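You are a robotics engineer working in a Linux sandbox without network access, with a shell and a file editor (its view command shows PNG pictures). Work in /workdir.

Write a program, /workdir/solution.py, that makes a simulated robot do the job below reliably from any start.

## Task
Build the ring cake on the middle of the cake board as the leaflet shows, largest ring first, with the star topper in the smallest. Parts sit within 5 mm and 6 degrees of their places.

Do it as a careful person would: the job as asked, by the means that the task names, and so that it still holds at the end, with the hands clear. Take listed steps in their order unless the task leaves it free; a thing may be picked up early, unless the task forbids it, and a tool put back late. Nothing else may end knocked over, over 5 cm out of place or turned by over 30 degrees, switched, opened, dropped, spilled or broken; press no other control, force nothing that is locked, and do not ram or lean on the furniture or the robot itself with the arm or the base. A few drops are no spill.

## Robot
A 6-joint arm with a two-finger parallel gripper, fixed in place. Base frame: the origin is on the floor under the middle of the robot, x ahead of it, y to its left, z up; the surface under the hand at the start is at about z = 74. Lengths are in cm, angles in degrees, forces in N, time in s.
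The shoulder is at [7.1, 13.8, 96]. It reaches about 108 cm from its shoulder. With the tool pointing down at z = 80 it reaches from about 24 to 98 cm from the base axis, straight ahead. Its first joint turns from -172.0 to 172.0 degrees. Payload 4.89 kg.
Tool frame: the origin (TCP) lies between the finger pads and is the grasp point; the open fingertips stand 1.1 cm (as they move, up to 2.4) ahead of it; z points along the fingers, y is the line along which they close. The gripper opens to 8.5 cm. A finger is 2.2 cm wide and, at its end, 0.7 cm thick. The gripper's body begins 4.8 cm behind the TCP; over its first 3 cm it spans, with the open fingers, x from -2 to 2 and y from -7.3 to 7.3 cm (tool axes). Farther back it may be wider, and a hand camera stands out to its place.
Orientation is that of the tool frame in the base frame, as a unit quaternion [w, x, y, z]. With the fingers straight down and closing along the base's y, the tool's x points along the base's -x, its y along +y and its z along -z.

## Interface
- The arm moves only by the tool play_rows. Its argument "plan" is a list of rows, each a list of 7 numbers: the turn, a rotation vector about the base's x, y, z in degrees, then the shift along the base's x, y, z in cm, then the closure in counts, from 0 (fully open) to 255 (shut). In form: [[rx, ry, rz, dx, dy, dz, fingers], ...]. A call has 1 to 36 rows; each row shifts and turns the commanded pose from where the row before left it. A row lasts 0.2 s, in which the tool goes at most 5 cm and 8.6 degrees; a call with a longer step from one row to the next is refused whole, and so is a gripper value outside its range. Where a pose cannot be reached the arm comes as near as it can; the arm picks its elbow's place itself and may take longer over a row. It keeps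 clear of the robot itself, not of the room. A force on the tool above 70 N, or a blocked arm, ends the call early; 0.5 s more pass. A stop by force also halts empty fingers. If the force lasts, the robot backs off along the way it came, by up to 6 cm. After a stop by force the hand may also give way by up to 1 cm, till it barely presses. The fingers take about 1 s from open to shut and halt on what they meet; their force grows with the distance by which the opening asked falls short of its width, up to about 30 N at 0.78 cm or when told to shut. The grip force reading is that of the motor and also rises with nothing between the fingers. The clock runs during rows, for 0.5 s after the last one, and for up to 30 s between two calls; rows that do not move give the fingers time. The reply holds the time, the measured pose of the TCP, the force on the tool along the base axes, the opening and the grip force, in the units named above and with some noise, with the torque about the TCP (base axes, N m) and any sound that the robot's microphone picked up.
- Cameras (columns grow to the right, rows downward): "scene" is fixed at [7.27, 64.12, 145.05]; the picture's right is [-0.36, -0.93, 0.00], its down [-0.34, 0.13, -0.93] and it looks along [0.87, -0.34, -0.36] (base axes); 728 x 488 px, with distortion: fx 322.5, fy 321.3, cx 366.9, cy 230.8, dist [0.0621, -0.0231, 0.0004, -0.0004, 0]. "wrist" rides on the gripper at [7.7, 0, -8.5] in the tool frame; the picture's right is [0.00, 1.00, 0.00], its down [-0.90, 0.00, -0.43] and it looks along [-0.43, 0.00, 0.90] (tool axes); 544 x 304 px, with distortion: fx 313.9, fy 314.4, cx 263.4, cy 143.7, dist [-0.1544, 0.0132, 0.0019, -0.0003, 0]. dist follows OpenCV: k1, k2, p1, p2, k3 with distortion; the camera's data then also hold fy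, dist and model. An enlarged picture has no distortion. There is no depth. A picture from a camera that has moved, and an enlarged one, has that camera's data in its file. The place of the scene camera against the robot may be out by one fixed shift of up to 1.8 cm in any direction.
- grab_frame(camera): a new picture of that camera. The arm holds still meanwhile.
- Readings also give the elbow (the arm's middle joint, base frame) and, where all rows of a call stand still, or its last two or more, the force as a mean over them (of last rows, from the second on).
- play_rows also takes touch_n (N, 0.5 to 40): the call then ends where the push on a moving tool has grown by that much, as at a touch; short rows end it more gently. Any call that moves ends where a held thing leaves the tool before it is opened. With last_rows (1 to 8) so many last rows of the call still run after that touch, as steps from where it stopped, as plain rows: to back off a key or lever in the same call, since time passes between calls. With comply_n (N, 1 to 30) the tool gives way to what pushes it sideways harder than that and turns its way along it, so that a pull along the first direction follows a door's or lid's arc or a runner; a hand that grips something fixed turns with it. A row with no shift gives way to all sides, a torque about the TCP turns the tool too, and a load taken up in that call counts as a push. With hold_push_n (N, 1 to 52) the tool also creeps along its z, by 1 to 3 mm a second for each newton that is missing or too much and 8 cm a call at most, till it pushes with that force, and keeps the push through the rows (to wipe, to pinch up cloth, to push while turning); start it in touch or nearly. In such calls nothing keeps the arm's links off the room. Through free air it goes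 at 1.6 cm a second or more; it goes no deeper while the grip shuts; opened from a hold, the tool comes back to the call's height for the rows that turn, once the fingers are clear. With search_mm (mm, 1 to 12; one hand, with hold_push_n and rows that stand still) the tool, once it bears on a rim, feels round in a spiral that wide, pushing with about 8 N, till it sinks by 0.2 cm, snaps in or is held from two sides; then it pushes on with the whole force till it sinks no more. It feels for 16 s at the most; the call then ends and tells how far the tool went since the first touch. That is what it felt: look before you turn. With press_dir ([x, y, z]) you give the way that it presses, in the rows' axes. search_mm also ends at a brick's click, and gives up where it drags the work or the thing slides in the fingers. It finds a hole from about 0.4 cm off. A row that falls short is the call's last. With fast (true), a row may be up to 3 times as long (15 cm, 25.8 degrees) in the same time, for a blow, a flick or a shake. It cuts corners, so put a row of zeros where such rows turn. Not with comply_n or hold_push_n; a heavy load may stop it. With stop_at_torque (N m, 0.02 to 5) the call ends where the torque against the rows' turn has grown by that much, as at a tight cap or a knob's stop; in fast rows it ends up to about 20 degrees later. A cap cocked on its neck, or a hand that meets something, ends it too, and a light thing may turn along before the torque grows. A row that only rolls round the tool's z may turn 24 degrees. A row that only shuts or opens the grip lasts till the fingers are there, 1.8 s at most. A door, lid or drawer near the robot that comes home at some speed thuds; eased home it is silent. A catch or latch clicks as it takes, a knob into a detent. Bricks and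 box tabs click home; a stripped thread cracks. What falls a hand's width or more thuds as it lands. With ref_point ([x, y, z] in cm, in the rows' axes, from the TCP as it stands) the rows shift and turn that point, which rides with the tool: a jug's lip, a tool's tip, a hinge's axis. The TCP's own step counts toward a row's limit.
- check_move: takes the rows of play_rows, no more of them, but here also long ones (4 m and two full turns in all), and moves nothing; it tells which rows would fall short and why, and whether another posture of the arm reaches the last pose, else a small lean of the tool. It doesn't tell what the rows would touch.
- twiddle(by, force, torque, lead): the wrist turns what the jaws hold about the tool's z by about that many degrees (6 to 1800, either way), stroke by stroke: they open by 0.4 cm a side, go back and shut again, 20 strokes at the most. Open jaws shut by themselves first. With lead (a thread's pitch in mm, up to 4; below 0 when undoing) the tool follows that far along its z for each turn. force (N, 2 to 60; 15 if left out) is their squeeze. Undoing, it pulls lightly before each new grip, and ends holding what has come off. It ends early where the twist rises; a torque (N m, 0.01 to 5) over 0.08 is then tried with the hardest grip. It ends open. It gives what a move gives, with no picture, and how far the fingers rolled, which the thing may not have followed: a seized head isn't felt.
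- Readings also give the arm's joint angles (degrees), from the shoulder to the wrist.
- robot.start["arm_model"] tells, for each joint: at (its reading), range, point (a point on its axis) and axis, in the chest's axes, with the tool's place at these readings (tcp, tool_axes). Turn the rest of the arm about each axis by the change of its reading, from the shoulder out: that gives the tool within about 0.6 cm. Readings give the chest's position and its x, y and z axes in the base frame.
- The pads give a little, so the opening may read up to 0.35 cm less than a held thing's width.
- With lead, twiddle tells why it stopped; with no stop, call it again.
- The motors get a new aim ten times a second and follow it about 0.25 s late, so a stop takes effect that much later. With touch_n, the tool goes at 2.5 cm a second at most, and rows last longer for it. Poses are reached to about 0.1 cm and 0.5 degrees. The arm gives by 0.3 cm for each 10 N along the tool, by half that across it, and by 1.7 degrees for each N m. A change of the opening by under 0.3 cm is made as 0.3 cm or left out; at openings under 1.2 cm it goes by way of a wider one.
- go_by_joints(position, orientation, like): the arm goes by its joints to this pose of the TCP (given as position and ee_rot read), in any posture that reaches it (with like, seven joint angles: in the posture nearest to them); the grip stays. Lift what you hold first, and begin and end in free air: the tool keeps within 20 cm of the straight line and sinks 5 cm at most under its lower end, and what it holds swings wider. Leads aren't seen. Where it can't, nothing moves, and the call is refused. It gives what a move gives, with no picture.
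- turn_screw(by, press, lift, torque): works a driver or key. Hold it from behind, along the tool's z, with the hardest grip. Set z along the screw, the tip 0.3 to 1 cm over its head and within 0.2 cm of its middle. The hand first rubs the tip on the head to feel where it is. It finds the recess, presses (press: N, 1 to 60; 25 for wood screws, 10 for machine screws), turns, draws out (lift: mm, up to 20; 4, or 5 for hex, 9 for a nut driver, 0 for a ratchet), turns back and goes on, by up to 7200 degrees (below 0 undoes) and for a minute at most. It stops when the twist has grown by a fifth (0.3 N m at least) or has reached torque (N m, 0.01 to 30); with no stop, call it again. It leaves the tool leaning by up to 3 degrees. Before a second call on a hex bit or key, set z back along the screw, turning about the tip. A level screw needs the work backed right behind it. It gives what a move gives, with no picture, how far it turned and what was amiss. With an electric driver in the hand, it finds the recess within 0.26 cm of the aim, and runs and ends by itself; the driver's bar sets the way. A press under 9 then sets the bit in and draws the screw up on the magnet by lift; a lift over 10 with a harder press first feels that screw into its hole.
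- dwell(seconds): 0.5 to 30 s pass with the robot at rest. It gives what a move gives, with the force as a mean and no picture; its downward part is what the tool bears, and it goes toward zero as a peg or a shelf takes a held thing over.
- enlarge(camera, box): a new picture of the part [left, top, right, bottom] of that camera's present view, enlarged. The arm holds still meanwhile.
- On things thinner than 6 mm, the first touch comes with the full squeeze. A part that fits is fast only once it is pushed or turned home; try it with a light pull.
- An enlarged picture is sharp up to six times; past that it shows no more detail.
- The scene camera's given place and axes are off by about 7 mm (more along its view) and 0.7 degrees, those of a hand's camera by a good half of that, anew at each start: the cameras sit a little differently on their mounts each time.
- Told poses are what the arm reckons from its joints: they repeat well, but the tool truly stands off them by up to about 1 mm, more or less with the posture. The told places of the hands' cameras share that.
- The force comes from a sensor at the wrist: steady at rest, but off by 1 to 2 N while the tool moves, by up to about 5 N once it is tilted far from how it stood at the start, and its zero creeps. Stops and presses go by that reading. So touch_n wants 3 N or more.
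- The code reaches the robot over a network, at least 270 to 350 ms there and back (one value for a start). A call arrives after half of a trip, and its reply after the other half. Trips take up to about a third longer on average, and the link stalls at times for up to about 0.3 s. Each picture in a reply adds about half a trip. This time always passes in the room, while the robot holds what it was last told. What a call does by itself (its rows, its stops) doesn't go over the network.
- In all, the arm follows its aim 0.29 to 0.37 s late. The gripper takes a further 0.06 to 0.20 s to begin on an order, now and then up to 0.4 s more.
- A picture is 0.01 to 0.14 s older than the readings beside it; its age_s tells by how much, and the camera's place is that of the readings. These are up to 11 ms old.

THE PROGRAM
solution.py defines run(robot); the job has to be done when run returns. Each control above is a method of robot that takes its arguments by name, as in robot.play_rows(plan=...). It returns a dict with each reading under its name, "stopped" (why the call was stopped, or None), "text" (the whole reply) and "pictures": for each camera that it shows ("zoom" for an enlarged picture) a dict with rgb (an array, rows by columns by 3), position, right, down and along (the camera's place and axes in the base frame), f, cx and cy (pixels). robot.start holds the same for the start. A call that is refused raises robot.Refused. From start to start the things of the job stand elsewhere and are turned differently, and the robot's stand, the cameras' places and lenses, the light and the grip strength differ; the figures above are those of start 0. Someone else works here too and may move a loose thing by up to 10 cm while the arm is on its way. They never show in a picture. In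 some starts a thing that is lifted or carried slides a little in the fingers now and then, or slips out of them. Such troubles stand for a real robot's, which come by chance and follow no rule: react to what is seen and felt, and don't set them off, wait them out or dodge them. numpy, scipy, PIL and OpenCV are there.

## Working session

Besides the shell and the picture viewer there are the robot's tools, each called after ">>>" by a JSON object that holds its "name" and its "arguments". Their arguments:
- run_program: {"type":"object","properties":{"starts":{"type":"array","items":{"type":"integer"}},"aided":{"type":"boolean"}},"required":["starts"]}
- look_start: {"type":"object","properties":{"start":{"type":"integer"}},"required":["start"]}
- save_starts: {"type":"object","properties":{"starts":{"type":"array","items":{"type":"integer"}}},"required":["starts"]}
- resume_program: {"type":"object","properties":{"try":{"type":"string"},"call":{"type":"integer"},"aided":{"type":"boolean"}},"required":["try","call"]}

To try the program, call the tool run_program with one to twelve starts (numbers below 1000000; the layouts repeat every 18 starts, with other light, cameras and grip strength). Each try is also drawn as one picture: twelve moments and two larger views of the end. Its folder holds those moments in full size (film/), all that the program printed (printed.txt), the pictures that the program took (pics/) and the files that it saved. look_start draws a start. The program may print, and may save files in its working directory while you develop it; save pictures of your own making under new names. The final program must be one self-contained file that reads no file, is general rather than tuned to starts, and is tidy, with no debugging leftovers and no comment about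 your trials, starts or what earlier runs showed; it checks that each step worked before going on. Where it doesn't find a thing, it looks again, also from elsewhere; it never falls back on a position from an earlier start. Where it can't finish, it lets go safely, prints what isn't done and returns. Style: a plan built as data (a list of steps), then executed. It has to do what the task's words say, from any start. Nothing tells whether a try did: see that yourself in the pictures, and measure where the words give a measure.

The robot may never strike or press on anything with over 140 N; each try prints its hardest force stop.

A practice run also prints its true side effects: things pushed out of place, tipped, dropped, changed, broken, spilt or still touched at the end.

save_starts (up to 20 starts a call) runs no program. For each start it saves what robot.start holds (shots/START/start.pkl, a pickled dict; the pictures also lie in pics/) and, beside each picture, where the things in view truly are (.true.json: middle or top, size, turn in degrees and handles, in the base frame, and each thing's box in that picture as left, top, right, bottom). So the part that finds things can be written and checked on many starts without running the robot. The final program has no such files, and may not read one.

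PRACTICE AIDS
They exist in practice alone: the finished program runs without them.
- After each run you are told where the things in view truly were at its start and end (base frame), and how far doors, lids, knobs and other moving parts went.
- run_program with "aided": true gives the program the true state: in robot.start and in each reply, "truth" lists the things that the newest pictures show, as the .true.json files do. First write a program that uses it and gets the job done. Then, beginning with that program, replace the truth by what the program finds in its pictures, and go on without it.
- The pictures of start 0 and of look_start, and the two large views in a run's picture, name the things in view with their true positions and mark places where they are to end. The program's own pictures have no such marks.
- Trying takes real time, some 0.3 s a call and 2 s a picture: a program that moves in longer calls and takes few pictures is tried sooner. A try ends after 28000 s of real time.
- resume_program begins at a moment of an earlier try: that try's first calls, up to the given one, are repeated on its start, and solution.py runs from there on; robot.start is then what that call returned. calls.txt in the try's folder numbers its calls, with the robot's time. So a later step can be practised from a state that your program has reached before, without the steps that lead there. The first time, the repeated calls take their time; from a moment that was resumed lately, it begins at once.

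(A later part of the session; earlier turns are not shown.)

```bash
cd /workdir; cat src/a_model.py src/b_vision.py
```

```text
"""Builds the ring cake: seven almond rings, largest first, and the star topper in the smallest.

Lengths are in cm, angles in degrees, forces in N, all in the robot's base frame.
"""
import collections
import contextlib
import itertools

import cv2
import numpy as np
from numpy.lib.stride_tricks import sliding_window_view
from scipy.ndimage import map_coordinates
from scipy.optimize import least_squares
from scipy.spatial.transform import Rotation

TABLE_GUESS = 74.0
WHITE_OVER_TABLE = (2.43, 2.01, 2.19)  # red, green and blue of the board against the green table
BOARD_HEIGHT = 1.2
BOARD_RADIUS = 8.21  # of the white top, inside the red rim

RING_HEIGHT = 1.5
RING_RADII = (5.6, 4.95, 4.3, 3.65, 3.0, 2.35, 1.7)  # to the middle of the wall
RING_SECTION = np.array([(0.92, -0.63), (0.95, -0.25), (0.89, 0.23), (0.68, 0.65), (0.2, 0.75),
                         (-0.59, 0.63), (-0.79, 0.11), (-0.83, -0.44), (-0.76, -0.63)])

# For each ring: the radius at which the jaws centre, its most width there, their opening, their squeeze, their most lean.
RING_GRIPS = ((5.6, 2.0, 3.6, 8, 20), (4.95, 2.0, 3.6, 7, 20), (4.3, 2.05, 3.6, 6, 20), (3.63, 2.05, 3.6, 5, 20),
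              (2.93, 2.1, 3.2, 4, 20), (2.15, 2.3, 3.15, 3, 10), (0.0, 5.35, 6.8, 1, 20))

# Parts are numbered from the largest ring up, and their frames lie in their middles.
# The topper's z runs from its peg up through its star, and its x lies in the star's plane.
TOPPER = len(RING_RADII)
TOPPER_HEIGHT = 8.0
PEG_LENGTH = 1.2
BODY_PROFILE = ((1.6, -2.8), (1.6, -1.8), (0.87, -1.2))
BODY_MIDDLE = -2.1
STAR_MIDDLE = 1.7
STAR_RADII = (2.3, 1.05)
STAR_THICKNESS = 0.4

FULL_OPENING = 8.53
UP = np.array([0.0, 0.0, 1.0])
LEVEL = Rotation.identity()
DOWN = Rotation.from_quat([0, 1, 0, 0])


class Mishap(Exception):
    """A step did not work out; a fresh look and another try may mend it."""


# ---------------------------------------------------------------- geometry

def unit(vectors):
    return vectors / np.linalg.norm(vectors, axis=-1, keepdims=True)


def flat_length(vectors):
    return np.linalg.norm(vectors[..., :2], axis=-1)


def wrap(angle):
    return (angle + 180) % 360 - 180


def bearing(vector):
    return np.degrees(np.arctan2(vector[1], vector[0]))


def about(axis, angle):
    return Rotation.from_euler(axis, angle, degrees=True)


def circle(count):
    angles = np.linspace(0, 2 * np.pi, count, endpoint=False)
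    return np.c_[np.cos(angles), np.sin(angles), 0 * angles]


class Pose:
    def __init__(self, at=(0, 0, 0), turn=LEVEL):
        self.at, self.turn = np.array(at, float), turn

    def __mul__(self, other):
        return Pose(self.apply(other.at), self.turn * other.turn)

    def inv(self):
        return Pose(-self.turn.inv().apply(self.at), self.turn.inv())

    def apply(self, points):
        return self.at + self.turn.apply(points)

    def shifted(self, shift):
        return Pose(self.at + shift, self.turn)

    def backed(self, distance):
        return self.shifted(-distance * self.axis)

    def nudged(self, change, axes):
        """Shifted along, and turned about, the given axes."""
        shift, turn = axes.apply([change[:3], change[3:6]])
        return Pose(self.at + shift, Rotation.from_rotvec(turn, degrees=True) * self.turn)

    def distance(self, other):
        return np.linalg.norm(self.at - other.at)

    @property
    def axis(self):
        return self.turn.apply(UP)

    @property
    def tilt(self):
        return np.degrees(np.arccos(min(1.0, abs(self.axis[2]))))

    @property
    def yaw(self):
        return bearing(self.turn.apply([0, 1, 0])) - 90


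def fingertip_reach(opening):
    """How far the fingertips stand ahead of the TCP."""
    return np.sqrt(5.715 ** 2 - (opening / 2 - 0.6) ** 2) - 3.19


def finger_boxes(opening):
    half, tip = opening / 2, fingertip_reach(opening)
    boxes = [(1.15, (0.0, 0.75), (3.9, 0.0)), (1.1, (0.3, 1.4), (4.5, 1.2)),
             (1.8, (0.1, 2.0), (5.6, 4.3)), (1.8, (0.1, 3.8), (7.5, 5.7))]
    return [((-x, x), side * (half + np.array(ys)), tip - np.array(zs)) for x, ys, zs in boxes for side in (-1, 1)]


def box_cloud(box, pitch):
    steps = [np.linspace(low, high, 2 + int(abs(high - low) / pitch)) for low, high in box]
    return np.array(list(itertools.product(*steps)))


def hand_cloud(opening):
    body, camera, wrist = ((-3.8, 3.8), (-7.3, 7.3), (-8, -4.8)), ((4, 10.5), (-4.5, 4.5), (-10, -6.5)), ((-5, 5), (-5, 5), (-29, -9))
    boxes = [(box, 0.6) for box in finger_boxes(opening)] + [(body, 1.3), (camera, 1.3), (wrist, 3.0)]
    return np.vstack([box_cloud(*box) for box in boxes])


def turned_cloud(profile):
    """Points on circles of the given (radius, height)."""
    return np.vstack([radius * circle(4 + int(radius * 35)) + height * UP for radius, height in profile])


def ring_cloud(radius):
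    return turned_cloud(itertools.product(radius + np.linspace(-0.85, 0.95, 10), (-0.75, 0.75)))


def topper_cloud():
    heights, radii = (-3, -2.8, 0, 2.5, 4), (0.7, 1.6, 1.6, 2.3, 0.3)
    return turned_cloud((r, z) for z in np.arange(-4, 4.1, 0.25) for r in np.arange(np.interp(z, heights, radii), 0, -0.4))


def star_pieces():
    """The star and its stem as convex pieces."""
    corners = circle(10)[:, [1, 2, 0]] * np.tile(STAR_RADII, 5)[:, None] + STAR_MIDDLE * UP
    faces = np.array([[0, -0.5, 0], [0, 0.5, 0]]) * STAR_THICKNESS
    points = [np.vstack([corners[[i - 5, i - 1, i, i + 1]] + face for face in faces]) for i in range(0, 10, 2)]
    return np.array(points + [np.vstack([0.16 * circle(4) + height * UP for height in (BODY_PROFILE[-1][1], STAR_MIDDLE)])])


HOUSING_CLOUD = box_cloud(((-5, 5), (-18, 5), (-5, 5)), 3.0)
BOARD_CLOUD = turned_cloud(itertools.product(np.arange(0, 8.55, 0.17), (-BOARD_HEIGHT, 0)))
CLOUDS = [ring_cloud(radius) for radius in RING_RADII] + [topper_cloud()]
SPANS = [flat_length(cloud).max() for cloud in CLOUDS]
HALF_HEIGHTS = [cloud[:, 2].max() for cloud in CLOUDS]
BODY_PIECES = np.array([np.vstack([radius * circle(32) + height * UP for radius, height in BODY_PROFILE])])
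STAR_PIECES = star_pieces()


# ---------------------------------------------------------------- pictures

def disc(radius):
    return cv2.getStructuringElement(cv2.MORPH_ELLIPSE, (2 * int(radius + 0.5) + 1,) * 2)


def sample(image, pixels, order=1):
    return map_coordinates(np.asarray(image, np.float32), [pixels[..., 1], pixels[..., 0]], order=order)


class View:
    """A picture with its camera; colours are log ratios against the board's white."""

    def __init__(self, picture, tool=None, opening=0.0, mount=np.zeros(6), white=(1.0, 1.0, 0.91)):
        self.told_axes = np.array([picture[name] for name in ("right", "down", "along")], float).T
        self.told_origin = np.array(picture["position"], float)
        self.matrix = np.array([[picture["f"], 0, picture["cx"]], [0, picture.get("fy", picture["f"]), picture["cy"]], [0, 0, 1.0]])
        self.dist = np.array(picture.get("dist", np.zeros(5)), float)
        self.colour = cv2.GaussianBlur(np.asarray(picture["rgb"], np.float32), (0, 0), 0.7) + 4
        self.tool = tool or Pose()
        self.set_mount(mount)
        self.set_white(white)
        self.clear = np.ones(self.colour.shape[:2], np.uint8)
        if tool:
            for box in finger_boxes(opening):
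                corners = self.pixels(tool.apply(list(itertools.product(*box))))
                cv2.fillConvexPoly(self.clear, cv2.convexHull(corners.astype(np.int32)), 0)
            self.clear = cv2.erode(self.clear, disc(self.matrix[0, 0] / 90))

    def set_mount(self, mount):
        """Corrects the camera's told place by a shift and a turn in the tool's axes."""
        self.origin = self.told_origin + self.tool.turn.apply(mount[:3])
        self.axes = Rotation.from_rotvec(self.tool.turn.apply(mount[3:6]), degrees=True).as_matrix() @ self.told_axes

    def set_white(self, white):
        red, self.light, blue = np.moveaxis(np.log(self.colour / np.float32(white)), 2, 0)
        self.warm, self.yellow = red - self.light, self.light - blue

    def dough(self, near):
        """Positive on almond dough, with the lines of icing closed over."""
        score = np.minimum(1.5 * (self.warm - 0.06), self.yellow - 0.3)
        return cv2.morphologyEx(score, cv2.MORPH_CLOSE, disc(0.14 * self.scale(near) + 0.5))

    def table(self):
        return np.minimum(-0.11 - self.warm, 0.35 - abs(self.yellow - 0.1))

    def gold(self):
        return np.minimum(0.5 * (self.yellow - 0.6), 0.3 * self.yellow - self.warm + 0.03)

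    def chocolate(self):
        return np.minimum.reduce([0.42 - abs(self.warm - 0.33), 0.6 - self.yellow, 0.5 * (-0.95 - self.light)])

    def pixels(self, points):
        local = (points - self.origin) @ self.axes
        x, y = np.moveaxis(local[..., :2] / np.maximum(local[..., 2:], 0.1), -1, 0)
        k1, k2, p1, p2, k3 = self.dist
        r = np.minimum(x * x + y * y, 2.2)
        gain = 1 + r * (k1 + r * (k2 + r * k3))
        u = x * gain + 2 * p1 * x * y + p2 * (r + 2 * x * x)
        v = y * gain + p1 * (r + 2 * y * y) + 2 * p2 * x * y
        return np.stack([u, v], -1) * np.diag(self.matrix)[:2] + self.matrix[:2, 2]

    def rays(self, pixels):
        """Unit rays through the pixels, in the camera's axes."""
        if not len(pixels):
            return np.zeros((0, 3))
        stop = (cv2.TERM_CRITERIA_COUNT, 20, 0)
        flat = cv2.undistortPointsIter(np.asarray(pixels, float).reshape(-1, 1, 2), self.matrix, self.dist, None, None, stop)[:, 0]
        return unit(np.c_[flat, np.ones(len(flat))])

    def scale(self, point):
        """Pixels to the cm at that point."""
        return self.matrix[0, 0] / max((point - self.origin) @ self.axes[:, 2], 5.0)

    def outline(self, score):
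        """Subpixel points where score falls through zero, with their outward normals."""
        height, width = score.shape
        found = []
        for dy, dx in ((0, 1), (1, 0)):
            a, b = score[:height - dy, :width - dx], score[dy:, dx:]
            v, u = np.nonzero((a > 0) != (b > 0))
            part = a[v, u] / (a[v, u] - b[v, u])
            found.append(np.c_[u + part * dx, v + part * dy])
        points = np.vstack(found)
        points = points[((points > 3) & (points < (width - 4, height - 4))).all(1) & (sample(self.clear, points, 0) > 0)]
        slopes = np.gradient(cv2.GaussianBlur(np.tanh(score * 8), (0, 0), 1.2))[::-1]
        return points, -unit(np.stack([sample(slope, points) for slope in slopes], 1) + 1e-9)

    def covered(self, clouds, margin):
        """The pixels that these things take up."""
        mask = np.zeros_like(self.clear)
        for cloud in clouds:
            pixels = np.round(self.pixels(cloud)).astype(int)
            u, v = pixels[((pixels >= 0) & (pixels < mask.shape[::-1])).all(1)].T
            marks = np.zeros_like(mask)
            marks[v, u] = 1
            mask |= cv2.dilate(marks, disc(margin * self.scale(cloud.mean(0))))
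        return mask > 0


class Chart:
    """A square of the table top, cut into cells."""

    def __init__(self, middle, half, pitch=0.25):
        steps = np.arange(-half, half, pitch)
        self.xy = np.stack(np.meshgrid(steps, steps, indexing="ij"), -1) + middle[:2]
        self.pitch = pitch

    def cells(self, points):
        index = np.round((points[..., :2] - self.xy[0, 0]) / self.pitch).astype(int)
        return tuple(np.moveaxis(np.clip(index, 0, len(self.xy) - 1), -1, 0))

    def mosaic(self, views, images, z):
        """The mean of the images over each cell at height z, and the number of views that show it."""
        points = np.dstack([self.xy, np.full(self.xy.shape[:2], z)])
        total = count = 0
        for view, image in zip(views, images):
            pixels = view.pixels(points)
            seen = sample(view.clear, pixels, 0)
            total, count = total + seen * sample(image, pixels), count + seen
        return total / np.maximum(count, 1), count

    def band(self, image, inner, outer):
        """The mean of the image between two radii round each cell."""
        steps = np.arange(-np.ceil(outer / self.pitch), np.ceil(outer / self.pitch) + 1) * self.pitch
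        radii = np.hypot(steps, steps[:, None])
        kernel = ((radii >= inner) & (radii <= outer)).astype(np.float32)
        return cv2.filter2D(image.astype(np.float32), -1, kernel / kernel.sum(), borderType=cv2.BORDER_CONSTANT)

    def peak(self, score, z):
        cell = np.unravel_index(score.argmax(), score.shape)
        return np.r_[self.xy[cell], z], score[cell]


def softened(gaps, scale):
    return np.sign(gaps) * scale * np.sqrt(np.log1p((gaps / scale) ** 2))


# ---------------------------------------------------------------- finding the board

def spot_board(views, chart, z, taken=0.0):
    """Finds a white disc on green, leaving out the middle that the cake has taken; None if there is none."""
    light, count = chart.mosaic(views, [np.log(view.colour[..., 2]) for view in views], z)
    warm = np.clip(chart.mosaic(views, [view.warm for view in views], z)[0], -0.4, 0.1)
    seen, top, around = count > 0, (taken, 7.7), (9.0, 10.5)

    def mean(image, radii):
        return chart.band(image * seen, *radii) / np.maximum(chart.band(seen, *radii), 0.01)

    spread = np.sqrt(abs(mean(light ** 2, top) - mean(light, top) ** 2))
    score = np.minimum(mean(light, top) - mean(light, around), 8 * (mean(warm, top) - mean(warm, around))) - 1.5 * spread
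    middle, best = chart.peak(score * (chart.band(seen, *top) > 0.4) * (chart.band(seen, *around) > 0.3), z)
    return middle if best > 0.2 else None


def board_edge(view, middle, gate):
    """Rays along the edge where the board's white top meets its red rim."""
    pitch = 0.02
    radii = BOARD_RADIUS + np.arange(-gate - 0.6, gate + 0.6, pitch)
    spokes = view.pixels(middle + circle(120)[:, None] * radii[:, None])
    span = int(np.clip(3.2 / view.scale(middle) / pitch, 8, len(radii) - 4))
    profiles = (sample(image, spokes) for image in (view.colour[..., 1], view.warm, view.yellow, view.clear))
    found = []
    for pixels, green, warm, yellow, clear in zip(spokes, *profiles):
        white = (abs(warm) < 0.1) & (abs(yellow) < 0.15) & (clear > 0.99)
        rim = (yellow < 0.25) & (clear > 0.99)
        drop = (green[:-span] - green[span:]) / (green[:-span] + 6) * white[:-span] * rim[span:]
        start = drop.argmax()
        if drop[start] > 0.25:
            fall = np.maximum(-np.diff(green[start:start + span + 1]), 0) ** 2
            found.append(np.average((pixels[start:start + span] + pixels[start + 1:start + span + 1]) / 2, 0, fall))
    return view.rays(found)


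def board_gaps(view, rays, middle):
    rays = rays @ view.axes.T
    hits = view.origin + rays * ((middle[2] - view.origin[2]) / rays[:, 2:])
    return np.linalg.norm(hits - middle, axis=1) - BOARD_RADIUS


def fit_board(views, guess, gate=2.0):
    """The middle of the board's top and each view's rays along its edge; the middle is None if it isn't there."""
    middle = np.array(guess, float)
    for reach in (gate, 0.6):
        edges = [board_edge(view, middle, reach) for view in views]
        if sum(map(len, edges)) < 25:
            return None, edges
        fit = least_squares(lambda xy: np.concatenate([board_gaps(view, rays, np.r_[xy, guess[2]]) for view, rays in zip(views, edges)]),
                            middle[:2], loss="cauchy", f_scale=reach / 8)
        middle[:2] = fit.x
    return middle if (abs(fit.fun) < 0.3).sum() >= 25 else None, edges


def fit_mount(views, board):
    """How the wrist camera sits on its mount, from the board's edge in several views; None if they disagree."""
    edges = [fit_board([view], board)[1][0] for view in views]

    def residuals(q):
        for view in views:
            view.set_mount(q)
        gaps = [board_gaps(view, rays, np.r_[q[6:8], board[2]]) - q[8] / view.scale(board) for view, rays in zip(views, edges)]
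        return np.concatenate(gaps + [0.03 * q[:6]])

    fit = least_squares(residuals, np.r_[np.zeros(6), board[:2], 0], loss="soft_l1", f_scale=0.03)
    agree = np.percentile(abs(fit.fun), 85) < 0.1 and sum(len(rays) > 40 for rays in edges) >= 4
    return fit.x[:6] if agree else None


# ---------------------------------------------------------------- finding the rings

STATIONS = circle(60)


def ring_gaps(origin, rays, ring, size):
    """How far each ray passes outside a ring's dough, at which of its stations, and on which side of its wall."""
    frame, radius = ring.turn.as_matrix(), RING_RADII[size]
    start, rays = (origin - ring.at) @ frame, rays @ frame
    core = radius * STATIONS - start
    square = (core ** 2).sum(1) - (rays @ core.T) ** 2
    station = square.argmin(1)
    a, b, c = (square[np.arange(len(rays)), (station + step) % len(STATIONS)] for step in (-1, 0, 1))
    angle = (station + (a - c) / (2 * (a + c - 2 * b) + 1e-12)) * 2 * np.pi / len(STATIONS)
    spoke = np.c_[np.cos(angle), np.sin(angle), 0 * angle]
    core = radius * spoke - start
    miss = rays * (rays * core).sum(1, keepdims=True) - core
    outward, upward = (miss * spoke).sum(1), miss[:, 2]
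    side = outward * rays[:, 2] > upward * (rays * spoke).sum(1)
    length = np.hypot(outward, upward) + 1e-9
    return length - (np.c_[outward, upward] @ RING_SECTION.T).max(1) / length, station, side.astype(int)


def fit_ring(views, size, others, guess, play, gate, squashed, stacked):
    """Fits a ring to the dough's outline, leaving out that of the other rings; tells what share of its outline was seen.

    A held ring is squashed a little along the line on which the fingers close.
    A stacked ring is seen from the side, where icing breaks up its flanks, so only its upper outline counts.
    """
    edges = []
    for view in views:
        points, normals = view.outline(view.dough(guess.at))
        rays, outside = (view.rays(points + step * view.scale(guess.at) * normals) @ view.axes.T for step in (0, 0.1))
        keep = np.linalg.norm(np.cross(rays, guess.at - view.origin), axis=1) < RING_RADII[size] + 1.5 + gate
        for other_size, other in others.items():
            keep[keep] = abs(ring_gaps(view.origin, rays[keep], other, other_size)[0]) > 0.12
        if stacked:
            keep &= unit(outside - rays)[:, 2] > 0.25
        stride = 1 + keep.sum() * len(views) // 1000
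        edges.append((view, rays[keep][::stride], outside[keep][::stride]))

    def gaps(q, view, rays):
        across = view.tool.turn.apply([0, 1, 0])
        unsquash = np.eye(3) + squashed * (0.03 + q[7]) * np.outer(across, across)
        origin = view.tool.at + unsquash @ (view.origin - view.tool.at)
        lengths, stations, sides = ring_gaps(origin, unit(rays @ unsquash), guess.nudged(q, guess.turn), size)
        return lengths - q[6], stations, sides

    def residuals(q):
        lengths = np.concatenate([gaps(q, *edge)[0] for edge in chosen])
        return np.r_[softened(lengths, reach / 3) * 137 / len(lengths) ** 0.5, q / (*play[:5], 0.1, 0.05, 0.03)]

    q = np.zeros(8)
    for reach in (gate, gate / 2, 0.25, 0.15):
        chosen = []
        for view, rays, outside in edges:
            gap = gaps(q, view, rays)[0]
            chosen.append((view, rays[(abs(gap) < reach) & (gaps(q, view, outside)[0] - gap > 0.06)]))
        if sum(len(rays) for _, rays in chosen) < 25:
            return guess, 0.0
        q = least_squares(residuals, q, x_scale=[1, 1, 1, 10, 10, 1, 1, 0.2], max_nfev=12, ftol=1e-3).x
    ring, closeness = guess.nudged(q, guess.turn), np.zeros((len(views), 2, len(STATIONS) // 2))
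    for best, edge in zip(closeness, chosen):
        gap, stations, sides = gaps(q, *edge)
        np.maximum.at(best, (sides, stations // 2), np.exp(-(gap / 0.08) ** 2))
    in_view = sum(sample(view.clear, view.pixels(ring.apply(RING_RADII[size] * STATIONS)), 0).mean() for view in views)
    return ring, closeness.mean() * len(views) / max(in_view, 0.6)


def icing_patterns(views, size, middles):
    """The pattern of icing on the side of a level ring that faces the views, for each of these places of its middle."""
    spokes = circle(int(50 * RING_RADII[size]))
    wall = np.vstack([(RING_RADII[size] + out) * spokes + up * UP for out, up in ((0.95, -0.25), (0.89, 0.23), (0.78, 0.45))])
    patterns = 1e-9
    for view in views:
        fine, coarse = (cv2.GaussianBlur(view.yellow, (0, 0), blur * view.scale(middles[0])) for blur in (0.12, 0.4))
        facing = unit(wall[:, :2]) @ unit((view.origin - middles[0])[:2]) > 0.5
        patterns = patterns + facing * sample(fine - coarse, view.pixels(middles[:, None] + wall))
    return unit(patterns)


def track_ring(views, size, middle, pattern):
    """Finds a ring by its icing, close to where it showed this pattern; None if it has left there."""
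    steps = np.linspace(-0.4, 0.4, 17)
    middles = middle + list(itertools.product(steps, steps, [0]))
    likeness = icing_patterns(views, size, middles) @ pattern
    return Pose(middles[likeness.argmax()]) if likeness.max() > 0.72 else None


def ring_is_gone(views, size, ring):
    """Whether the board or the table shows where a ring's dough should be."""
    shares = []
    for view in views:
        crest = view.pixels(ring.apply(RING_RADII[size] * STATIONS + 0.5 * UP))
        warm = cv2.morphologyEx(view.warm, cv2.MORPH_CLOSE, disc(0.14 * view.scale(ring.at) + 0.5))
        shares.append((sample(warm, crest) < 0.06) * sample(view.clear, crest, 0))
    return np.mean(shares) > 0.09


def spot_rings(views, chart, z, sizes):
    """Finds the rings of these sizes that lie flat, with their middles at height z."""
    dough = chart.mosaic(views, [view.dough(np.r_[chart.xy.mean((0, 1)), z]) > 0 for view in views], z)[0]
    bare = chart.mosaic(views, [view.warm < 0.06 for view in views], z)[0]
    scores = {}
    for size in sizes:
        radius = RING_RADII[size]
        hole, around = chart.band(bare, radius - 1.8, radius - 1.2), chart.band(bare, radius + 1.3, radius + 1.8)
        scores[size] = chart.band(dough, radius - 0.6, radius + 0.7) + 0.5 * (hole + around) - 1
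    found = {}
    while scores:
        size = max(scores, key=lambda size: scores[size].max())
        middle, score = chart.peak(scores.pop(size), z)
        if score > 0.5:
            found[size] = Pose(middle)
            for other in scores.values():
                other[flat_length(chart.xy - middle[:2]) < RING_RADII[size]] = 0
    return found


# ---------------------------------------------------------------- finding the topper

def spot_topper(views, chart, z):
    """Finds a gold star over a chocolate body, with the middle at height z; None if there is none."""
    body = chart.mosaic(views, [view.chocolate() > 0.12 for view in views], z + BODY_MIDDLE)[0]
    star = chart.mosaic(views, [cv2.dilate(view.gold(), disc(2)) > 0 for view in views], z + STAR_MIDDLE)[0]
    middle, score = chart.peak(chart.band(body, 0, 1.2) * chart.band(star, 0, 0.4), z)
    return middle if score > 0.25 else None


def fit_topper(views, guess, play, axes, gate):
    """Fits the topper to the outlines of its body and its star; tells how much of them it explains."""
    directions = circle(32)[:, :2].T
    edges = []
    for view in views:
        for score, pieces in ((view.chocolate(), BODY_PIECES), (view.gold(), STAR_PIECES)):
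            middle = guess.apply(pieces[0].mean(0))
            scale = view.scale(middle)
            points, normals = view.outline(cv2.morphologyEx(score, cv2.MORPH_OPEN, disc(0.05 * scale)))
            keep = np.linalg.norm(points - view.pixels(middle), axis=1) < (2.8 + gate) * scale
            if pieces is BODY_PIECES:
                keep &= sample(cv2.dilate(view.gold(), disc(0.15 * scale)), points) < 0
            keep = np.flatnonzero(keep)[::1 + keep.sum() // 300]
            edges.append((view, pieces, scale, points[keep] @ directions, normals[keep] @ directions))

    def gaps(q, view, pieces, scale, reaches, facings):
        """How far each point lies outside the pieces, and which way the nearest side faces."""
        corners = view.pixels(guess.nudged(q, axes).apply(pieces.reshape(-1, 3)))
        beyond = (reaches[:, None] - (corners @ directions).reshape(*pieces.shape[:2], -1).max(1)) / scale
        beyond = beyond[np.arange(len(beyond)), beyond.max(2).argmin(1)]
        return beyond.max(1), beyond.argmax(1)

    def matched(q, edge, reach):
        gap, side = gaps(q, *edge)
        good = (abs(gap) < reach) & (edge[4][np.arange(len(side)), side] > (0.85 if edge[1] is BODY_PIECES else 0))
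        return (*edge[:3], edge[3][good], edge[4][good])

    def residuals(q):
        lengths = np.concatenate([gaps(q, *edge)[0] for edge in chosen])
        return np.r_[softened(lengths, reach / 3) * 100 / len(lengths) ** 0.5, q / play]

    q = np.zeros(6)
    for reach in (gate, gate / 2, 0.25, 0.15):
        chosen = [matched(q, edge, reach) for edge in edges]
        if sum(len(edge[3]) for edge in chosen) < 25:
            return guess, 0.0
        q = least_squares(residuals, q, x_scale=[1, 1, 1, 10, 10, 20], max_nfev=15, ftol=1e-3).x
    chosen = [matched(q, edge, 0.12) for edge in edges]
    body = np.mean([len(set(gaps(q, *edge)[1])) / 32 for edge in chosen[::2]])
    star = sum(len(edge[3]) for edge in chosen[1::2]) / (25 + sum(len(edge[3]) for edge in edges[1::2]))
    return guess.nudged(q, axes), np.sqrt(body * star)


# ---------------------------------------------------------------- finding a part that lies in any way

def tumbles(tilts, rolls):
    return [about("z", yaw) * about("x", tilt) * about("z", roll)
            for tilt in tilts for yaw in range(0, 360, 20 if tilt else 360) for roll in rolls]


def ring_marks(views, size, place, known):
    """Points of a ring, with images that favour dough which no known thing accounts for."""
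    images = []
    for view in views:
        dough = cv2.erode(view.dough(place), disc(0.15 * view.scale(place))) > 0
        images.append(np.where(dough, ~view.covered(known, 0.2), -1.0))
    return [(RING_RADII[size] * circle(20), images)]


def topper_marks(views, place):
    """Points of the topper's body and of its star, with images of their colours."""
    body = 0.8 * circle(5) + BODY_MIDDLE * UP
    star = 1.3 * circle(5)[:, [1, 2, 0]] + STAR_MIDDLE * UP
    return [(body, [view.chocolate() > 0.08 for view in views]),
            (star, [cv2.dilate(view.gold(), disc(0.15 * view.scale(place))) > 0 for view in views])]


def spot_tumbled(views, marks, turns, chart, ground, reach):
    """Some different poses, on the ground or within reach of it, in which the marks fall best on their images."""
    ceiling = cv2.dilate(ground, disc(reach / chart.pitch)) + reach + 1.5
    levels = np.arange(ground.min(), ceiling.max(), chart.pitch)
    cells = np.stack([np.dstack([chart.xy, np.full(ground.shape, z)]) for z in levels], 2)
    margin, spaces = int(6 / chart.pitch), []
    for points, images in marks:
        space = np.mean([sample(image * view.clear, view.pixels(cells)) for view, image in zip(views, images)], 0)
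        space[levels < cv2.erode(ground, disc(1))[..., None]] = -1
        spaces.append((points, sliding_window_view(np.pad(space, margin, constant_values=-1), space.shape)))
    found, afloat = [], 100 * (levels > ceiling[..., None])
    for turn in turns:
        steps = [(space, step) for points, space in spaces for step in np.round(turn.apply(points) / chart.pitch).astype(int) + margin]
        score = sum(space[tuple(step)] for space, step in steps) - afloat
        found.append((score.max(), Pose(cells.reshape(-1, 3)[score.argmax()], turn)))
    poses = []
    for _, pose in sorted(found, key=lambda entry: -entry[0]):
        if sum(pose.distance(other) < 2 for other in poses) < 3:
            poses.append(pose)
    return poses[:9]


# ---------------------------------------------------------------- the rest of the table

def table_front(views, chart, z, heading):
    """The direction straight across the table's front edge, near the given heading."""
    green, count = chart.mosaic(views, [view.table() > 0 for view in views], z)
    top = cv2.morphologyEx((green > 0.5).astype(np.uint8), cv2.MORPH_OPEN, disc(2))
    edge = chart.xy[(top > 0) & (cv2.dilate(((top == 0) & (count > 0)).astype(np.uint8), disc(1)) > 0)]

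    def straightness(angle):
        across = edge @ about("z", angle).apply([1, 0, 0])[:2]
        return np.histogram(across, np.arange(across.min(), np.median(across), 0.5))[0].max(initial=0)

    return max(heading + np.arange(-35, 35, 0.5), key=straightness)


def clutter_heights(views, chart, z, known):
    """How high unknown things may stand on each cell: up to where some view sees bare table behind them; 0 off the table."""
    free = [(cv2.erode(view.table(), disc(1)) > 0) | view.covered(known, 0.6) for view in views]
    green = chart.mosaic(views, [view.table() > 0 for view in views], z)[0] > 0.5
    green = cv2.morphologyEx(green.astype(np.uint8), cv2.MORPH_OPEN, disc(2 / chart.pitch))
    cells = cv2.fillConvexPoly(np.zeros_like(green), cv2.convexHull(cv2.findNonZero(green)), 1) > 0
    heights = np.float32(z * cells)
    levels = np.r_[0.5:8:0.75, 8:29:2]
    for level, above in zip(levels, levels[1:]):
        for view, mask in zip(views, free):
            points = np.c_[chart.xy[cells], np.full(cells.sum(), z + level)]
            cells[cells] = sample(mask * view.clear, view.pixels(points), 0) == 0
        heights[cells] = z + above
    return cv2.morphologyEx(heights, cv2.MORPH_OPEN, disc(0.5 / chart.pitch))
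```

```bash
cd /workdir; cat src/c_arm.py; sed -n 1,300p src/d_job.py
```

```text
# ---------------------------------------------------------------- the arm

class Arm:
    """Moves the tool and the fingers, and keeps the latest readings."""

    def __init__(self, robot):
        self.robot = robot
        self.shoulder = np.add(robot.start["chest position"], robot.start["arm_model"]["point"][0])
        self.asked = FULL_OPENING
        self.read(robot.start)
        camera = robot.start["pictures"]["wrist"]
        self.camera_at, self.camera_along = self.pose.inv().apply(camera["position"]), self.pose.turn.inv().apply(camera["along"])

    def read(self, reply):
        self.pose = Pose(reply["position"], Rotation.from_quat(np.roll(reply["ee_rot"], -1)))
        self.opening, self.squeeze = reply["opening"], reply["grasp_force"]

    def wrist(self, pose):
        """The frame of the wrist's first joint, whose y is that joint's axis, with the tool at this pose."""
        middle = pose.backed(24.2).at
        reach = middle - self.shoulder
        plane = about("z", bearing(reach) - np.degrees(np.arcsin(min(13.4 / flat_length(reach), 1))))
        return Pose(middle - 10 * unit(np.cross(pose.axis, plane.apply([0, 1, 0]))), plane)

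    def bulk(self, pose, cloud):
        """Points of the wrist's housing, and of a cloud that rides with the tool."""
        return np.vstack([self.wrist(pose).apply(HOUSING_CLOUD), pose.apply(cloud)])

    def slack(self, pose):
        """How much reach the arm has to spare at this pose."""
        return 82 - np.linalg.norm(self.wrist(pose).apply([0, -13.4, 0]) - self.shoulder)

    def within_reach(self, pose):
        inward = unit((self.shoulder - pose.at) * (1, 1, 0))
        for _ in range(100):
            if self.slack(pose) > 0.7:
                break
            pose = pose.shifted(0.5 * inward)
        return pose

    def swing(self, pose):
        """How far the hand is turned from the way that the arm points."""
        return wrap(pose.yaw - bearing(pose.at - self.shoulder))

    def strain(self, pose):
        """How ill a pose suits the arm; infinite if it is out of the question."""
        swing, slack = abs(self.swing(pose)), min(self.slack(pose), self.slack(pose.backed(3.0)), self.slack(pose.shifted(3.0 * UP)))
        sideways = abs(pose.axis @ self.wrist(pose).turn.apply([0, 1, 0]))
        if swing > 145 or slack < 0.8 or sideways > 0.8 or pose.axis[2] > -0.2:
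            return np.inf
        return (swing / 100) ** 2 + pose.tilt / 5 + max(0, 3 - slack) / 2

    def viewpoint(self, point, turn, slope, distance):
        """The pose in which the wrist camera looks down on a point at that slope, turned that far from the arm's way."""
        lean = slope - np.degrees(np.arcsin(self.camera_along[2]))
        tool = Pose(point, about("z", bearing(point - self.shoulder) + turn) * DOWN * about("y", lean))
        return tool * Pose(-self.camera_at - distance * self.camera_along)

    def between(self, start, goal, pace, turning=7.0):
        """Poses in even steps from start to goal; the hand never turns through the wrist's stop."""
        yaws = np.array([bearing(pose.at - self.shoulder) + self.swing(pose) for pose in (start, goal)])
        leans = [about("z", -yaw) * pose.turn for yaw, pose in zip(yaws, (start, goal))]
        spin, bend = yaws[1] - yaws[0], (leans[1] * leans[0].inv()).as_rotvec()
        count = int(max(start.distance(goal) / pace, (abs(spin) + np.degrees(np.linalg.norm(bend))) / turning)) + 1
        return [Pose(start.at + part * (goal.at - start.at), about("z", yaws[0] + part * spin) * Rotation.from_rotvec(part * bend) * leans[0])
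                for part in np.linspace(0, 1, count + 1)]

    def row(self, turn=(0, 0, 0), shift=(0, 0, 0)):
        return [float(value) for value in (*turn, *shift, np.clip(255 * (1 - self.asked / FULL_OPENING), 0, 255))]

    def play(self, rows, **guard):
        """Plays the rows; tells whether a touch ended them."""
        for first in range(0, len(rows), 36):
            plan = rows[first:first + 36]
            goal = self.pose.shifted(np.sum(plan, 0)[3:6])
            reply = self.robot.play_rows(plan=plan, **guard)
            self.read(reply)
            if guard and "as much as was asked" in (reply["stopped"] or ""):
                return True
            if reply["stopped"] or self.pose.distance(goal) > 1.5:
                raise Mishap(reply["stopped"] or "the arm fell short of its goal")
        return False

    def follow(self, path, pace=3.0, **guard):
        """Goes through the poses, resting a moment at sharp corners."""
        rows, last, way = [], self.pose, np.zeros(3)
        for goal in path:
            if last.distance(goal) > 0.02:
                before, way = way, unit(goal.at - last.at)
                rows += [self.row()] * int(before.any() and before @ way < 0.7)
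            steps = self.between(last, goal, pace)
            for a, b in zip(steps, steps[1:]):
                turn = (b.turn * a.turn.inv()).as_rotvec(degrees=True)
                rows.append(self.row(turn.round(4), b.at - a.at))
            last = goal
        return self.play(rows, **guard)

    def shift(self, shift, pace=1.0):
        self.follow([self.pose.shifted(shift)], pace)

    def feel(self, shift, pace=0.12):
        """Moves slowly until something is touched; tells whether it was."""
        return self.follow([self.pose.shifted(shift)], pace, touch_n=3.0)

    def set_opening(self, opening):
        self.asked = min(opening, FULL_OPENING)
        for _ in range(2):
            reply = self.robot.play_rows(plan=[self.row()])
            self.read(reply)
            if not reply["stopped"]:
                return

    def pinch(self, width, force):
        """Creeps up on a soft thing of at most that width, and squeezes only once it is touched.

        The fingers can't move by less than a stroke, so each fine step is made as a stroke out and a longer one in.
        """
        aim = width
        while True:
            self.set_opening(aim + 0.36)
            self.set_opening(aim)
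            if self.squeeze > 1.1:
                break
            aim -= 0.025 if self.squeeze > 0.4 else 0.05
            if aim < width - 0.8:
                raise Mishap("the fingers found nothing to hold")
        for _ in range(3):
            if self.squeeze < force:
                self.set_opening(self.asked - 0.31)

    def ease_off(self):
        """Lets a squeezed thing spring back gently."""
        for _ in range(3):
            if self.squeeze > 0.4 and self.asked > 0:
                self.set_opening(self.asked + 0.33)

    def clamp(self):
        for opening in (2.0, 1.3, 0.0):
            self.set_opening(opening)

    def holds(self):
        """Whether the fingers press on something; a faint reading is taken again."""
        for _ in range(2):
            if self.squeeze < 0.5:
                self.set_opening(self.asked)
        return self.squeeze >= 0.5 and self.opening > 0.2


# ---------------------------------------------------------------- the job

TIP_GAP = 0.38  # between the fingertips and what a part rests on
MOST_TAKES = 50

# Viewpoints: cm ahead of and left of the board's middle, cm above it, and the hand's turn.
MOUNT_VIEWS = ((-5, 0, 15, 0), (0, 0, 23, 80), (0, 0, 23, -80), (-18, -16, 30, 0), (-18, 16, 30, 0))
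SURVEY_VIEWS = ((-22, 26, 31, 0), (-5, 26, 31, 0), (-5, 0, 31, 0), (-5, -26, 31, 0), (-22, -26, 31, 0), (-22, 0, 31, 0))
SURVEY_SHIFTS = ((0, 0, 0, 0), (-3, 7, 2, 15), (-3, -7, 2, -15), (3, 0, 6, 0), (-8, 0, 4, 0))
SEARCH_BEARINGS = (0, -30, -60, -90, 30, 60, 90)

# How far a fit may stray from its guess: along x, y and z, and about them.
RESTING = (1, 1, 0.03, 0.3, 0.3, 60)
FREE = (1, 1, 0.7, 10, 10, 60)
# In the hand, a part may have slid, or else is still at the depth at which it was gripped.
RING_IN_HAND = (0.5, 0.5, 0.3, 4, 4, 1), RESTING
TOPPER_IN_HAND = (1, 0.1, 1, 0.7, 3, 0.7), (1, 0.1, 0.02, 0.7, 3, 0.7)

Grip = collections.namedtuple("Grip", "tool width opening force")


def ring_grips(size, leaning):
    """Ways to hold a ring, with the tool's pose in the ring's frame: by its wall, or across it if it has no room for a finger."""
    radius, width, opening, force, most = RING_GRIPS[size]
    most += 20 * leaning
    for yaw, side, lean in itertools.product(range(0, 360, 15), {-radius, radius}, range(-most, most + 1, 10)):
        height = TIP_GAP - RING_HEIGHT / 2 + 1.1 * abs(np.sin(np.radians(lean)))
        tips = Pose(turn=about("z", yaw)) * Pose((0, side, height), DOWN * about("y", lean))
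        yield Grip(tips.backed(fingertip_reach(width - 0.3)), width, opening, force)


def star_grips():
    """Ways to hold the topper from above, by the faces of its star."""
    for yaw, lean in itertools.product((0, 180), (0, -15, 15, -30, 30)):
        tips = Pose((STAR_MIDDLE - 1.1) * UP, about("z", yaw) * DOWN * about("y", lean))
        yield Grip(tips.backed(fingertip_reach(STAR_THICKNESS)), STAR_THICKNESS, 5.5, None)


def body_grips():
    """Ways to hold a fallen topper by its body: the least lean serves to stand it up, the others to move it as it lies."""
    width = 2 * BODY_PROFILE[0][0]
    for yaw, lean in itertools.product(range(0, 360, 15), (-75, -105, 105, -130, 130)):
        tips = Pose(turn=about("z", yaw)) * Pose((-0.6 * np.sign(lean), 0, BODY_MIDDLE + 0.6), DOWN * about("y", lean))
        yield Grip(tips.backed(fingertip_reach(width)), width + 0.25, 6.0, 8)


def turned_round(middle):
    return [Pose(middle, about("z", yaw)) for yaw in range(0, 360, 15)]


def stand_off(part):
    """How far the hand keeps back from its grip on a part while it comes and goes."""
    return 5.0 if part == TOPPER else 3.0


class Baker:
    """Keeps what is known of the table, and carries out the steps of the plan."""

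    def __init__(self, robot):
        self.robot, self.arm = robot, Arm(robot)
        self.mount, self.white = np.zeros(6), (1.0, 1.0, 0.91)
        self.board = self.heading = self.chart = self.clutter = None
        self.things = {}  # poses of the parts that are not in the hand
        self.traces = {}  # poses that parts had before they were taken or missed
        self.patterns = {}  # the icing of the rings that were seen to sit in their places
        self.doubted = set()  # rings in the stack that could not be made out
        self.held = None  # the part in the hand, and its pose in the tool's frame
        self.takes, self.seatings = 0, collections.Counter()
        self.failed_grasps = []
        self.survey_shifts = itertools.cycle(SURVEY_SHIFTS)

    # ------------------------------------------------------------ what is known

    @property
    def table(self):
        return TABLE_GUESS if self.board is None else self.board[2] - BOARD_HEIGHT

    def place(self, part):
        """Where a part's middle is to end."""
        return self.board + (part * RING_HEIGHT + HALF_HEIGHTS[part] - PEG_LENGTH * (part == TOPPER)) * UP

    def last_seen(self, part):
        return self.things.get(part) or self.traces[part]

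    def fallen(self, part):
        return part == TOPPER and self.last_seen(part).tilt > 45

    def seats(self, part):
        """The poses in which a part sits right.

        The topper follows the smallest ring, its star facing the table's front; a fallen one first goes in at any turn.
        """
        if part != TOPPER:
            return turned_round(self.place(part))
        middle = np.r_[self.things[TOPPER - 1].at[:2], self.place(TOPPER)[2]]
        return turned_round(middle) if self.fallen(part) else [Pose(middle, about("z", self.heading + side)) for side in (-90, 90)]

    def parking(self, part):
        """Poses on a roomy spot of the table near the hand; a fallen topper stays on its side, its star away from the robot."""
        chart, was = self.chart, self.last_seen(part)
        bare = abs(self.ground(0) - self.table) < 0.1
        room = cv2.distanceTransform(bare.astype(np.uint8), cv2.DIST_L2, 5) * chart.pitch
        awkward = np.maximum(abs(flat_length(chart.xy - self.arm.shoulder[:2]) - 61) - 15, 0)
        score = np.minimum(room, SPANS[part] + HALF_HEIGHTS[part] + 3.75) - awkward - 0.04 * flat_length(chart.xy - self.arm.pose.at[:2])
        spot = chart.peak(score, self.table)[0]
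        if not self.fallen(part):
            return turned_round(spot + HALF_HEIGHTS[part] * UP)
        turns = [about("z", bearing(spot - self.arm.shoulder) - bearing(was.axis) + off) * was.turn for off in range(-60, 61, 15)]
        return [Pose(spot + BODY_PROFILE[0][0] * UP, turn).backed(BODY_MIDDLE) for turn in turns]

    def on_cake(self, part):
        return part in self.things and flat_length(self.things[part].at - self.board) < 7.5 + SPANS[part]

    def in_stack(self, part):
        return part in self.things and self.things[part].tilt < 10 and np.linalg.norm(self.things[part].at - self.place(part)) < 1.2

    def seated(self, part):
        """Whether a part sits in its place; a ring has to sit closer to pass its first inspection."""
        if not self.in_stack(part) or part in self.doubted or self.things[part].tilt > 4:
            return False
        off = np.linalg.norm(self.things[part].at - self.place(part))
        if part == TOPPER:
            return off < 0.38 and self.seatings[part] > 0 and abs(wrap(2 * (self.things[part].yaw - self.heading - 90))) < 24
        return off < (0.36 if part in self.patterns else min(0.18 + 0.04 * self.seatings[part], 0.3))

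    def blocker(self, part):
        """The last of the later parts that lie on the cake or on this part; None if there is none."""
        def lies_on_it(other):
            apart = self.things[other].at - self.things[part].at
            return apart[2] > 0.3 and flat_length(apart) < SPANS[part] + SPANS[other] - 0.5

        return max((other for other in self.things if other > part and (self.on_cake(other) or part in self.things and lies_on_it(other))),
                   default=None)

    def clouds(self, without=None):
        return [pose.apply(CLOUDS[part]) for part, pose in self.things.items() if part != without]

    def ground(self, margin, without=None, bare=False):
        """Heights of all that stands on the table, widened by the margin; a bare table has only the board and the parts."""
        heights = np.full_like(self.clutter, self.table) if bare else self.clutter.copy()
        points = np.vstack(self.clouds(without) + [self.board + BOARD_CLOUD])
        np.maximum.at(heights, self.chart.cells(points), points[:, 2])
        return cv2.dilate(heights, disc(margin / self.chart.pitch))

    def miss(self, part):
        self.traces[part] = self.things.pop(part)
        self.patterns.pop(part, None)
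        self.doubted.discard(part)

    # ------------------------------------------------------------ looking

    def look(self, near=None, half=0.0):
        """A picture from the wrist camera, enlarged round a point if one is given."""
        picture = self.robot.grab_frame(camera="wrist")["pictures"]["wrist"]
        view = View(picture, self.arm.pose, self.arm.opening, self.mount, self.white)
        if near is None:
            return view
        size = np.array(view.clear.shape[::-1])
        span = np.minimum(half * view.scale(near), size / 2)
        middle = np.clip(view.pixels(near), span, size - span)
        picture = self.robot.enlarge(camera="wrist", box=[int(edge) for edge in (*(middle - span), *(middle + span))])["pictures"]["zoom"]
        return View(picture, self.arm.pose, self.arm.opening, self.mount, self.white)

    def tour(self, viewpoints):
        views = []
        for ahead, left, above, turn in viewpoints:
            self.travel(Pose(self.board, about("z", self.heading)) * Pose((ahead, left, above), about("z", turn) * DOWN), exact=False)
            views.append(self.look())
        return views

    def views_round(self, point, turns, slope, distance, half):
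        """Enlarged pictures of a point from several sides."""
        self.arm.set_opening(FULL_OPENING)
        views = []
        for turn in sorted(turns, reverse=bool(self.arm.swing(self.arm.pose) > 0)):
            self.travel(self.arm.viewpoint(point, turn, slope, distance), exact=False)
            views.append(self.look(point, half))
        return views

    def locate_board(self, views, reach=14):
        """Brings the board's place up to date, with what lies on it; tells whether it was seen."""
        middle = fit_board(views, self.board)[0]
        if middle is None:
            rough = spot_board(views, Chart(self.board, reach + 11), self.board[2], 6.8 if self.things else 0.0)
            middle = None if rough is None else fit_board(views, rough)[0]
        if middle is None:
            return False
        if np.linalg.norm(middle - self.board) > 0.4:
            self.things.update({part: pose.shifted(middle - self.board) for part, pose in self.things.items() if self.on_cake(part)})
        self.board = middle
        return True

    def check_board(self, view):
        """Makes sure that the board is still where it was, if the hand points down enough to see it."""
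        was = self.board
        if self.arm.pose.tilt < 35 and not (self.locate_board([view]) and np.linalg.norm(self.board - was) < 0.4):
            raise Mishap("the board is not where it was")
        self.board = was

    def fit(self, part, views, guess, play, gate=0.8):
        """A part's pose near the guess, and how well it was seen; for the held topper, play is along the tool's axes."""
        if part == TOPPER:
            return fit_topper(views, guess, play, self.arm.pose.turn if self.held else LEVEL, gate)
        others = {other: pose for other, pose in self.things.items() if other not in (part, TOPPER)}
        return fit_ring(views, part, others, guess, play, gate, squashed=bool(self.held), stacked=self.in_stack(part))

    def measure(self, part, views, guesses, gate=0.8):
        """The best fit of a part, which rests level unless it is clearly seen to lean, and how well it was seen."""
        rests = [self.table + HALF_HEIGHTS[part]] + [self.place(part)[2] - below * RING_HEIGHT for below in range(part + 1)]
        fits = []
        for guess in guesses:
            level = Pose((*guess.at[:2], min(rests, key=lambda z: abs(z - guess.at[2]))), about("z", guess.yaw))
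            fits.append((*self.fit(part, views, level, RESTING, gate), 0.0))
            pose, seen = self.fit(part, views, guess, FREE, gate)
            fits.append((pose, seen, 0.12 if pose.tilt < 12 else 0.04))
        return max(fits, key=lambda fit: fit[1] - fit[2])[:2]

    def measure_tumbled(self, part, views, place):
        """The best fit of a part that may lie in any way round a place, and how well it was seen."""
        if part == TOPPER:
            marks, turns = topper_marks(views, place), tumbles((0, 25, 55, 80, 100), (0, 45, 90, 135))
        else:
            marks, turns = ring_marks(views, part, place, self.clouds()), tumbles((0, 12, 25, 40, 55, 70), (0,))
        chart = Chart(place, 16, 0.4)
        ground = self.ground(0.25, bare=True)[self.chart.cells(chart.xy)]
        guesses = spot_tumbled(views, marks, turns, chart, ground, max(SPANS[part], HALF_HEIGHTS[part]))
        return self.measure(part, views, guesses + [Pose(self.place(part), about("z", self.heading + 90))], 1.0)

    def search(self, part, place, turn):
        """Looks closely round a place for a missing part.

        Missing rings could be taken for one another, so all of them are tried, and the best seen is settled first.
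        """
        place = np.r_[place[:2], (place[2] + self.table) / 2 + 1]
        if part == TOPPER:
            wanted, turns, least = {TOPPER}, np.linspace(-60, 60, 3), 0.34
        else:
            wanted, turns = set(range(TOPPER)) - set(self.things), np.linspace(-100, 100, 5)
            least = 0.15 if len(wanted) == 1 else 0.3
        views = self.views_round(place, turn + turns, 52, 31, 14)
        while wanted:
            best, pose, seen = max(((each, *self.measure_tumbled(each, views, place)) for each in wanted), key=lambda fit: fit[2])
            if seen < least:
                return
            self.things[best] = pose
            wanted.remove(best)

    def inspect_cake(self):
        """Measures the board and the stack from two sides, from the top down.

        A ring under others is known by its icing alone; if that is not seen, it is in doubt until they are off it.
        """
        parts = sorted(filter(self.in_stack, self.things), reverse=True)
        if not parts:
            return
        height = self.place(parts[0])[2] + HALF_HEIGHTS[parts[0]] - self.board[2]
        front = wrap(self.heading - bearing(self.board - self.arm.shoulder))
        views = self.views_round(self.board + 0.35 * height * UP, (front - 45, front + 45), 36, 25 + 0.2 * height, 10.5)
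        if not self.locate_board(views):
            raise Mishap("the cake board is not to be seen")
        self.doubted.clear()
        for part in parts:
            pose = track_ring(views, part, self.things[part].at, self.patterns[part]) if part in self.patterns else None
            if pose:
                self.things[part] = pose
                continue
            covered, seen = self.blocker(part) is not None, 1.0
            if not covered:
                self.patterns.pop(part, None)
                self.things[part], seen = self.measure(part, views, [self.things[part]], 1.0)
            if seen < 0.35 if part == TOPPER else seen < 0.14 or ring_is_gone(views, part, self.things[part]):
                self.miss(part)
            elif covered:
                self.doubted.add(part)
            elif part != TOPPER and self.seated(part):
                self.patterns[part], = icing_patterns(views, part, self.things[part].at[None])
        if not all(part in self.things for part in parts):
            raise Mishap("a part has left the stack")

    def measure_held(self):
        """Looks how the part sits in the fingers, in which it may have slid; tells whether that is known.

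        A topper held by its body shows too little of itself, and is taken to sit as it was gripped.
        """
        self.check_hold()
        part, in_hand = self.held
        if self.fallen(part):
            return True
        guess = self.arm.pose * in_hand
        if part == TOPPER:
            view, (loose, steady) = self.look(guess.at - UP, 5.0), TOPPER_IN_HAND
            slides = [(side, 0, down) for down in (0, 1.2, 2.4) for side in (0, -1.2, 1.2)]
        else:
            view, (loose, steady), slides = self.look(), RING_IN_HAND, [(0, 0, 0)]
        starts = [guess.shifted(self.arm.pose.turn.apply(slide)) for slide in slides]
        pose, _ = max((self.fit(part, [view], start, loose, 1.0) for start in starts), key=lambda fit: fit[1] - 0.03 * fit[0].distance(guess))
        pose, seen = self.fit(part, [view], pose, loose, 0.5)
        if abs(pose.at[2] - guess.at[2]) < 0.35 and (guess.inv() * pose).tilt < 4.5:
            pose, seen = self.fit(part, [view], Pose((*pose.at[:2], guess.at[2]), guess.turn), steady, 0.5)
```

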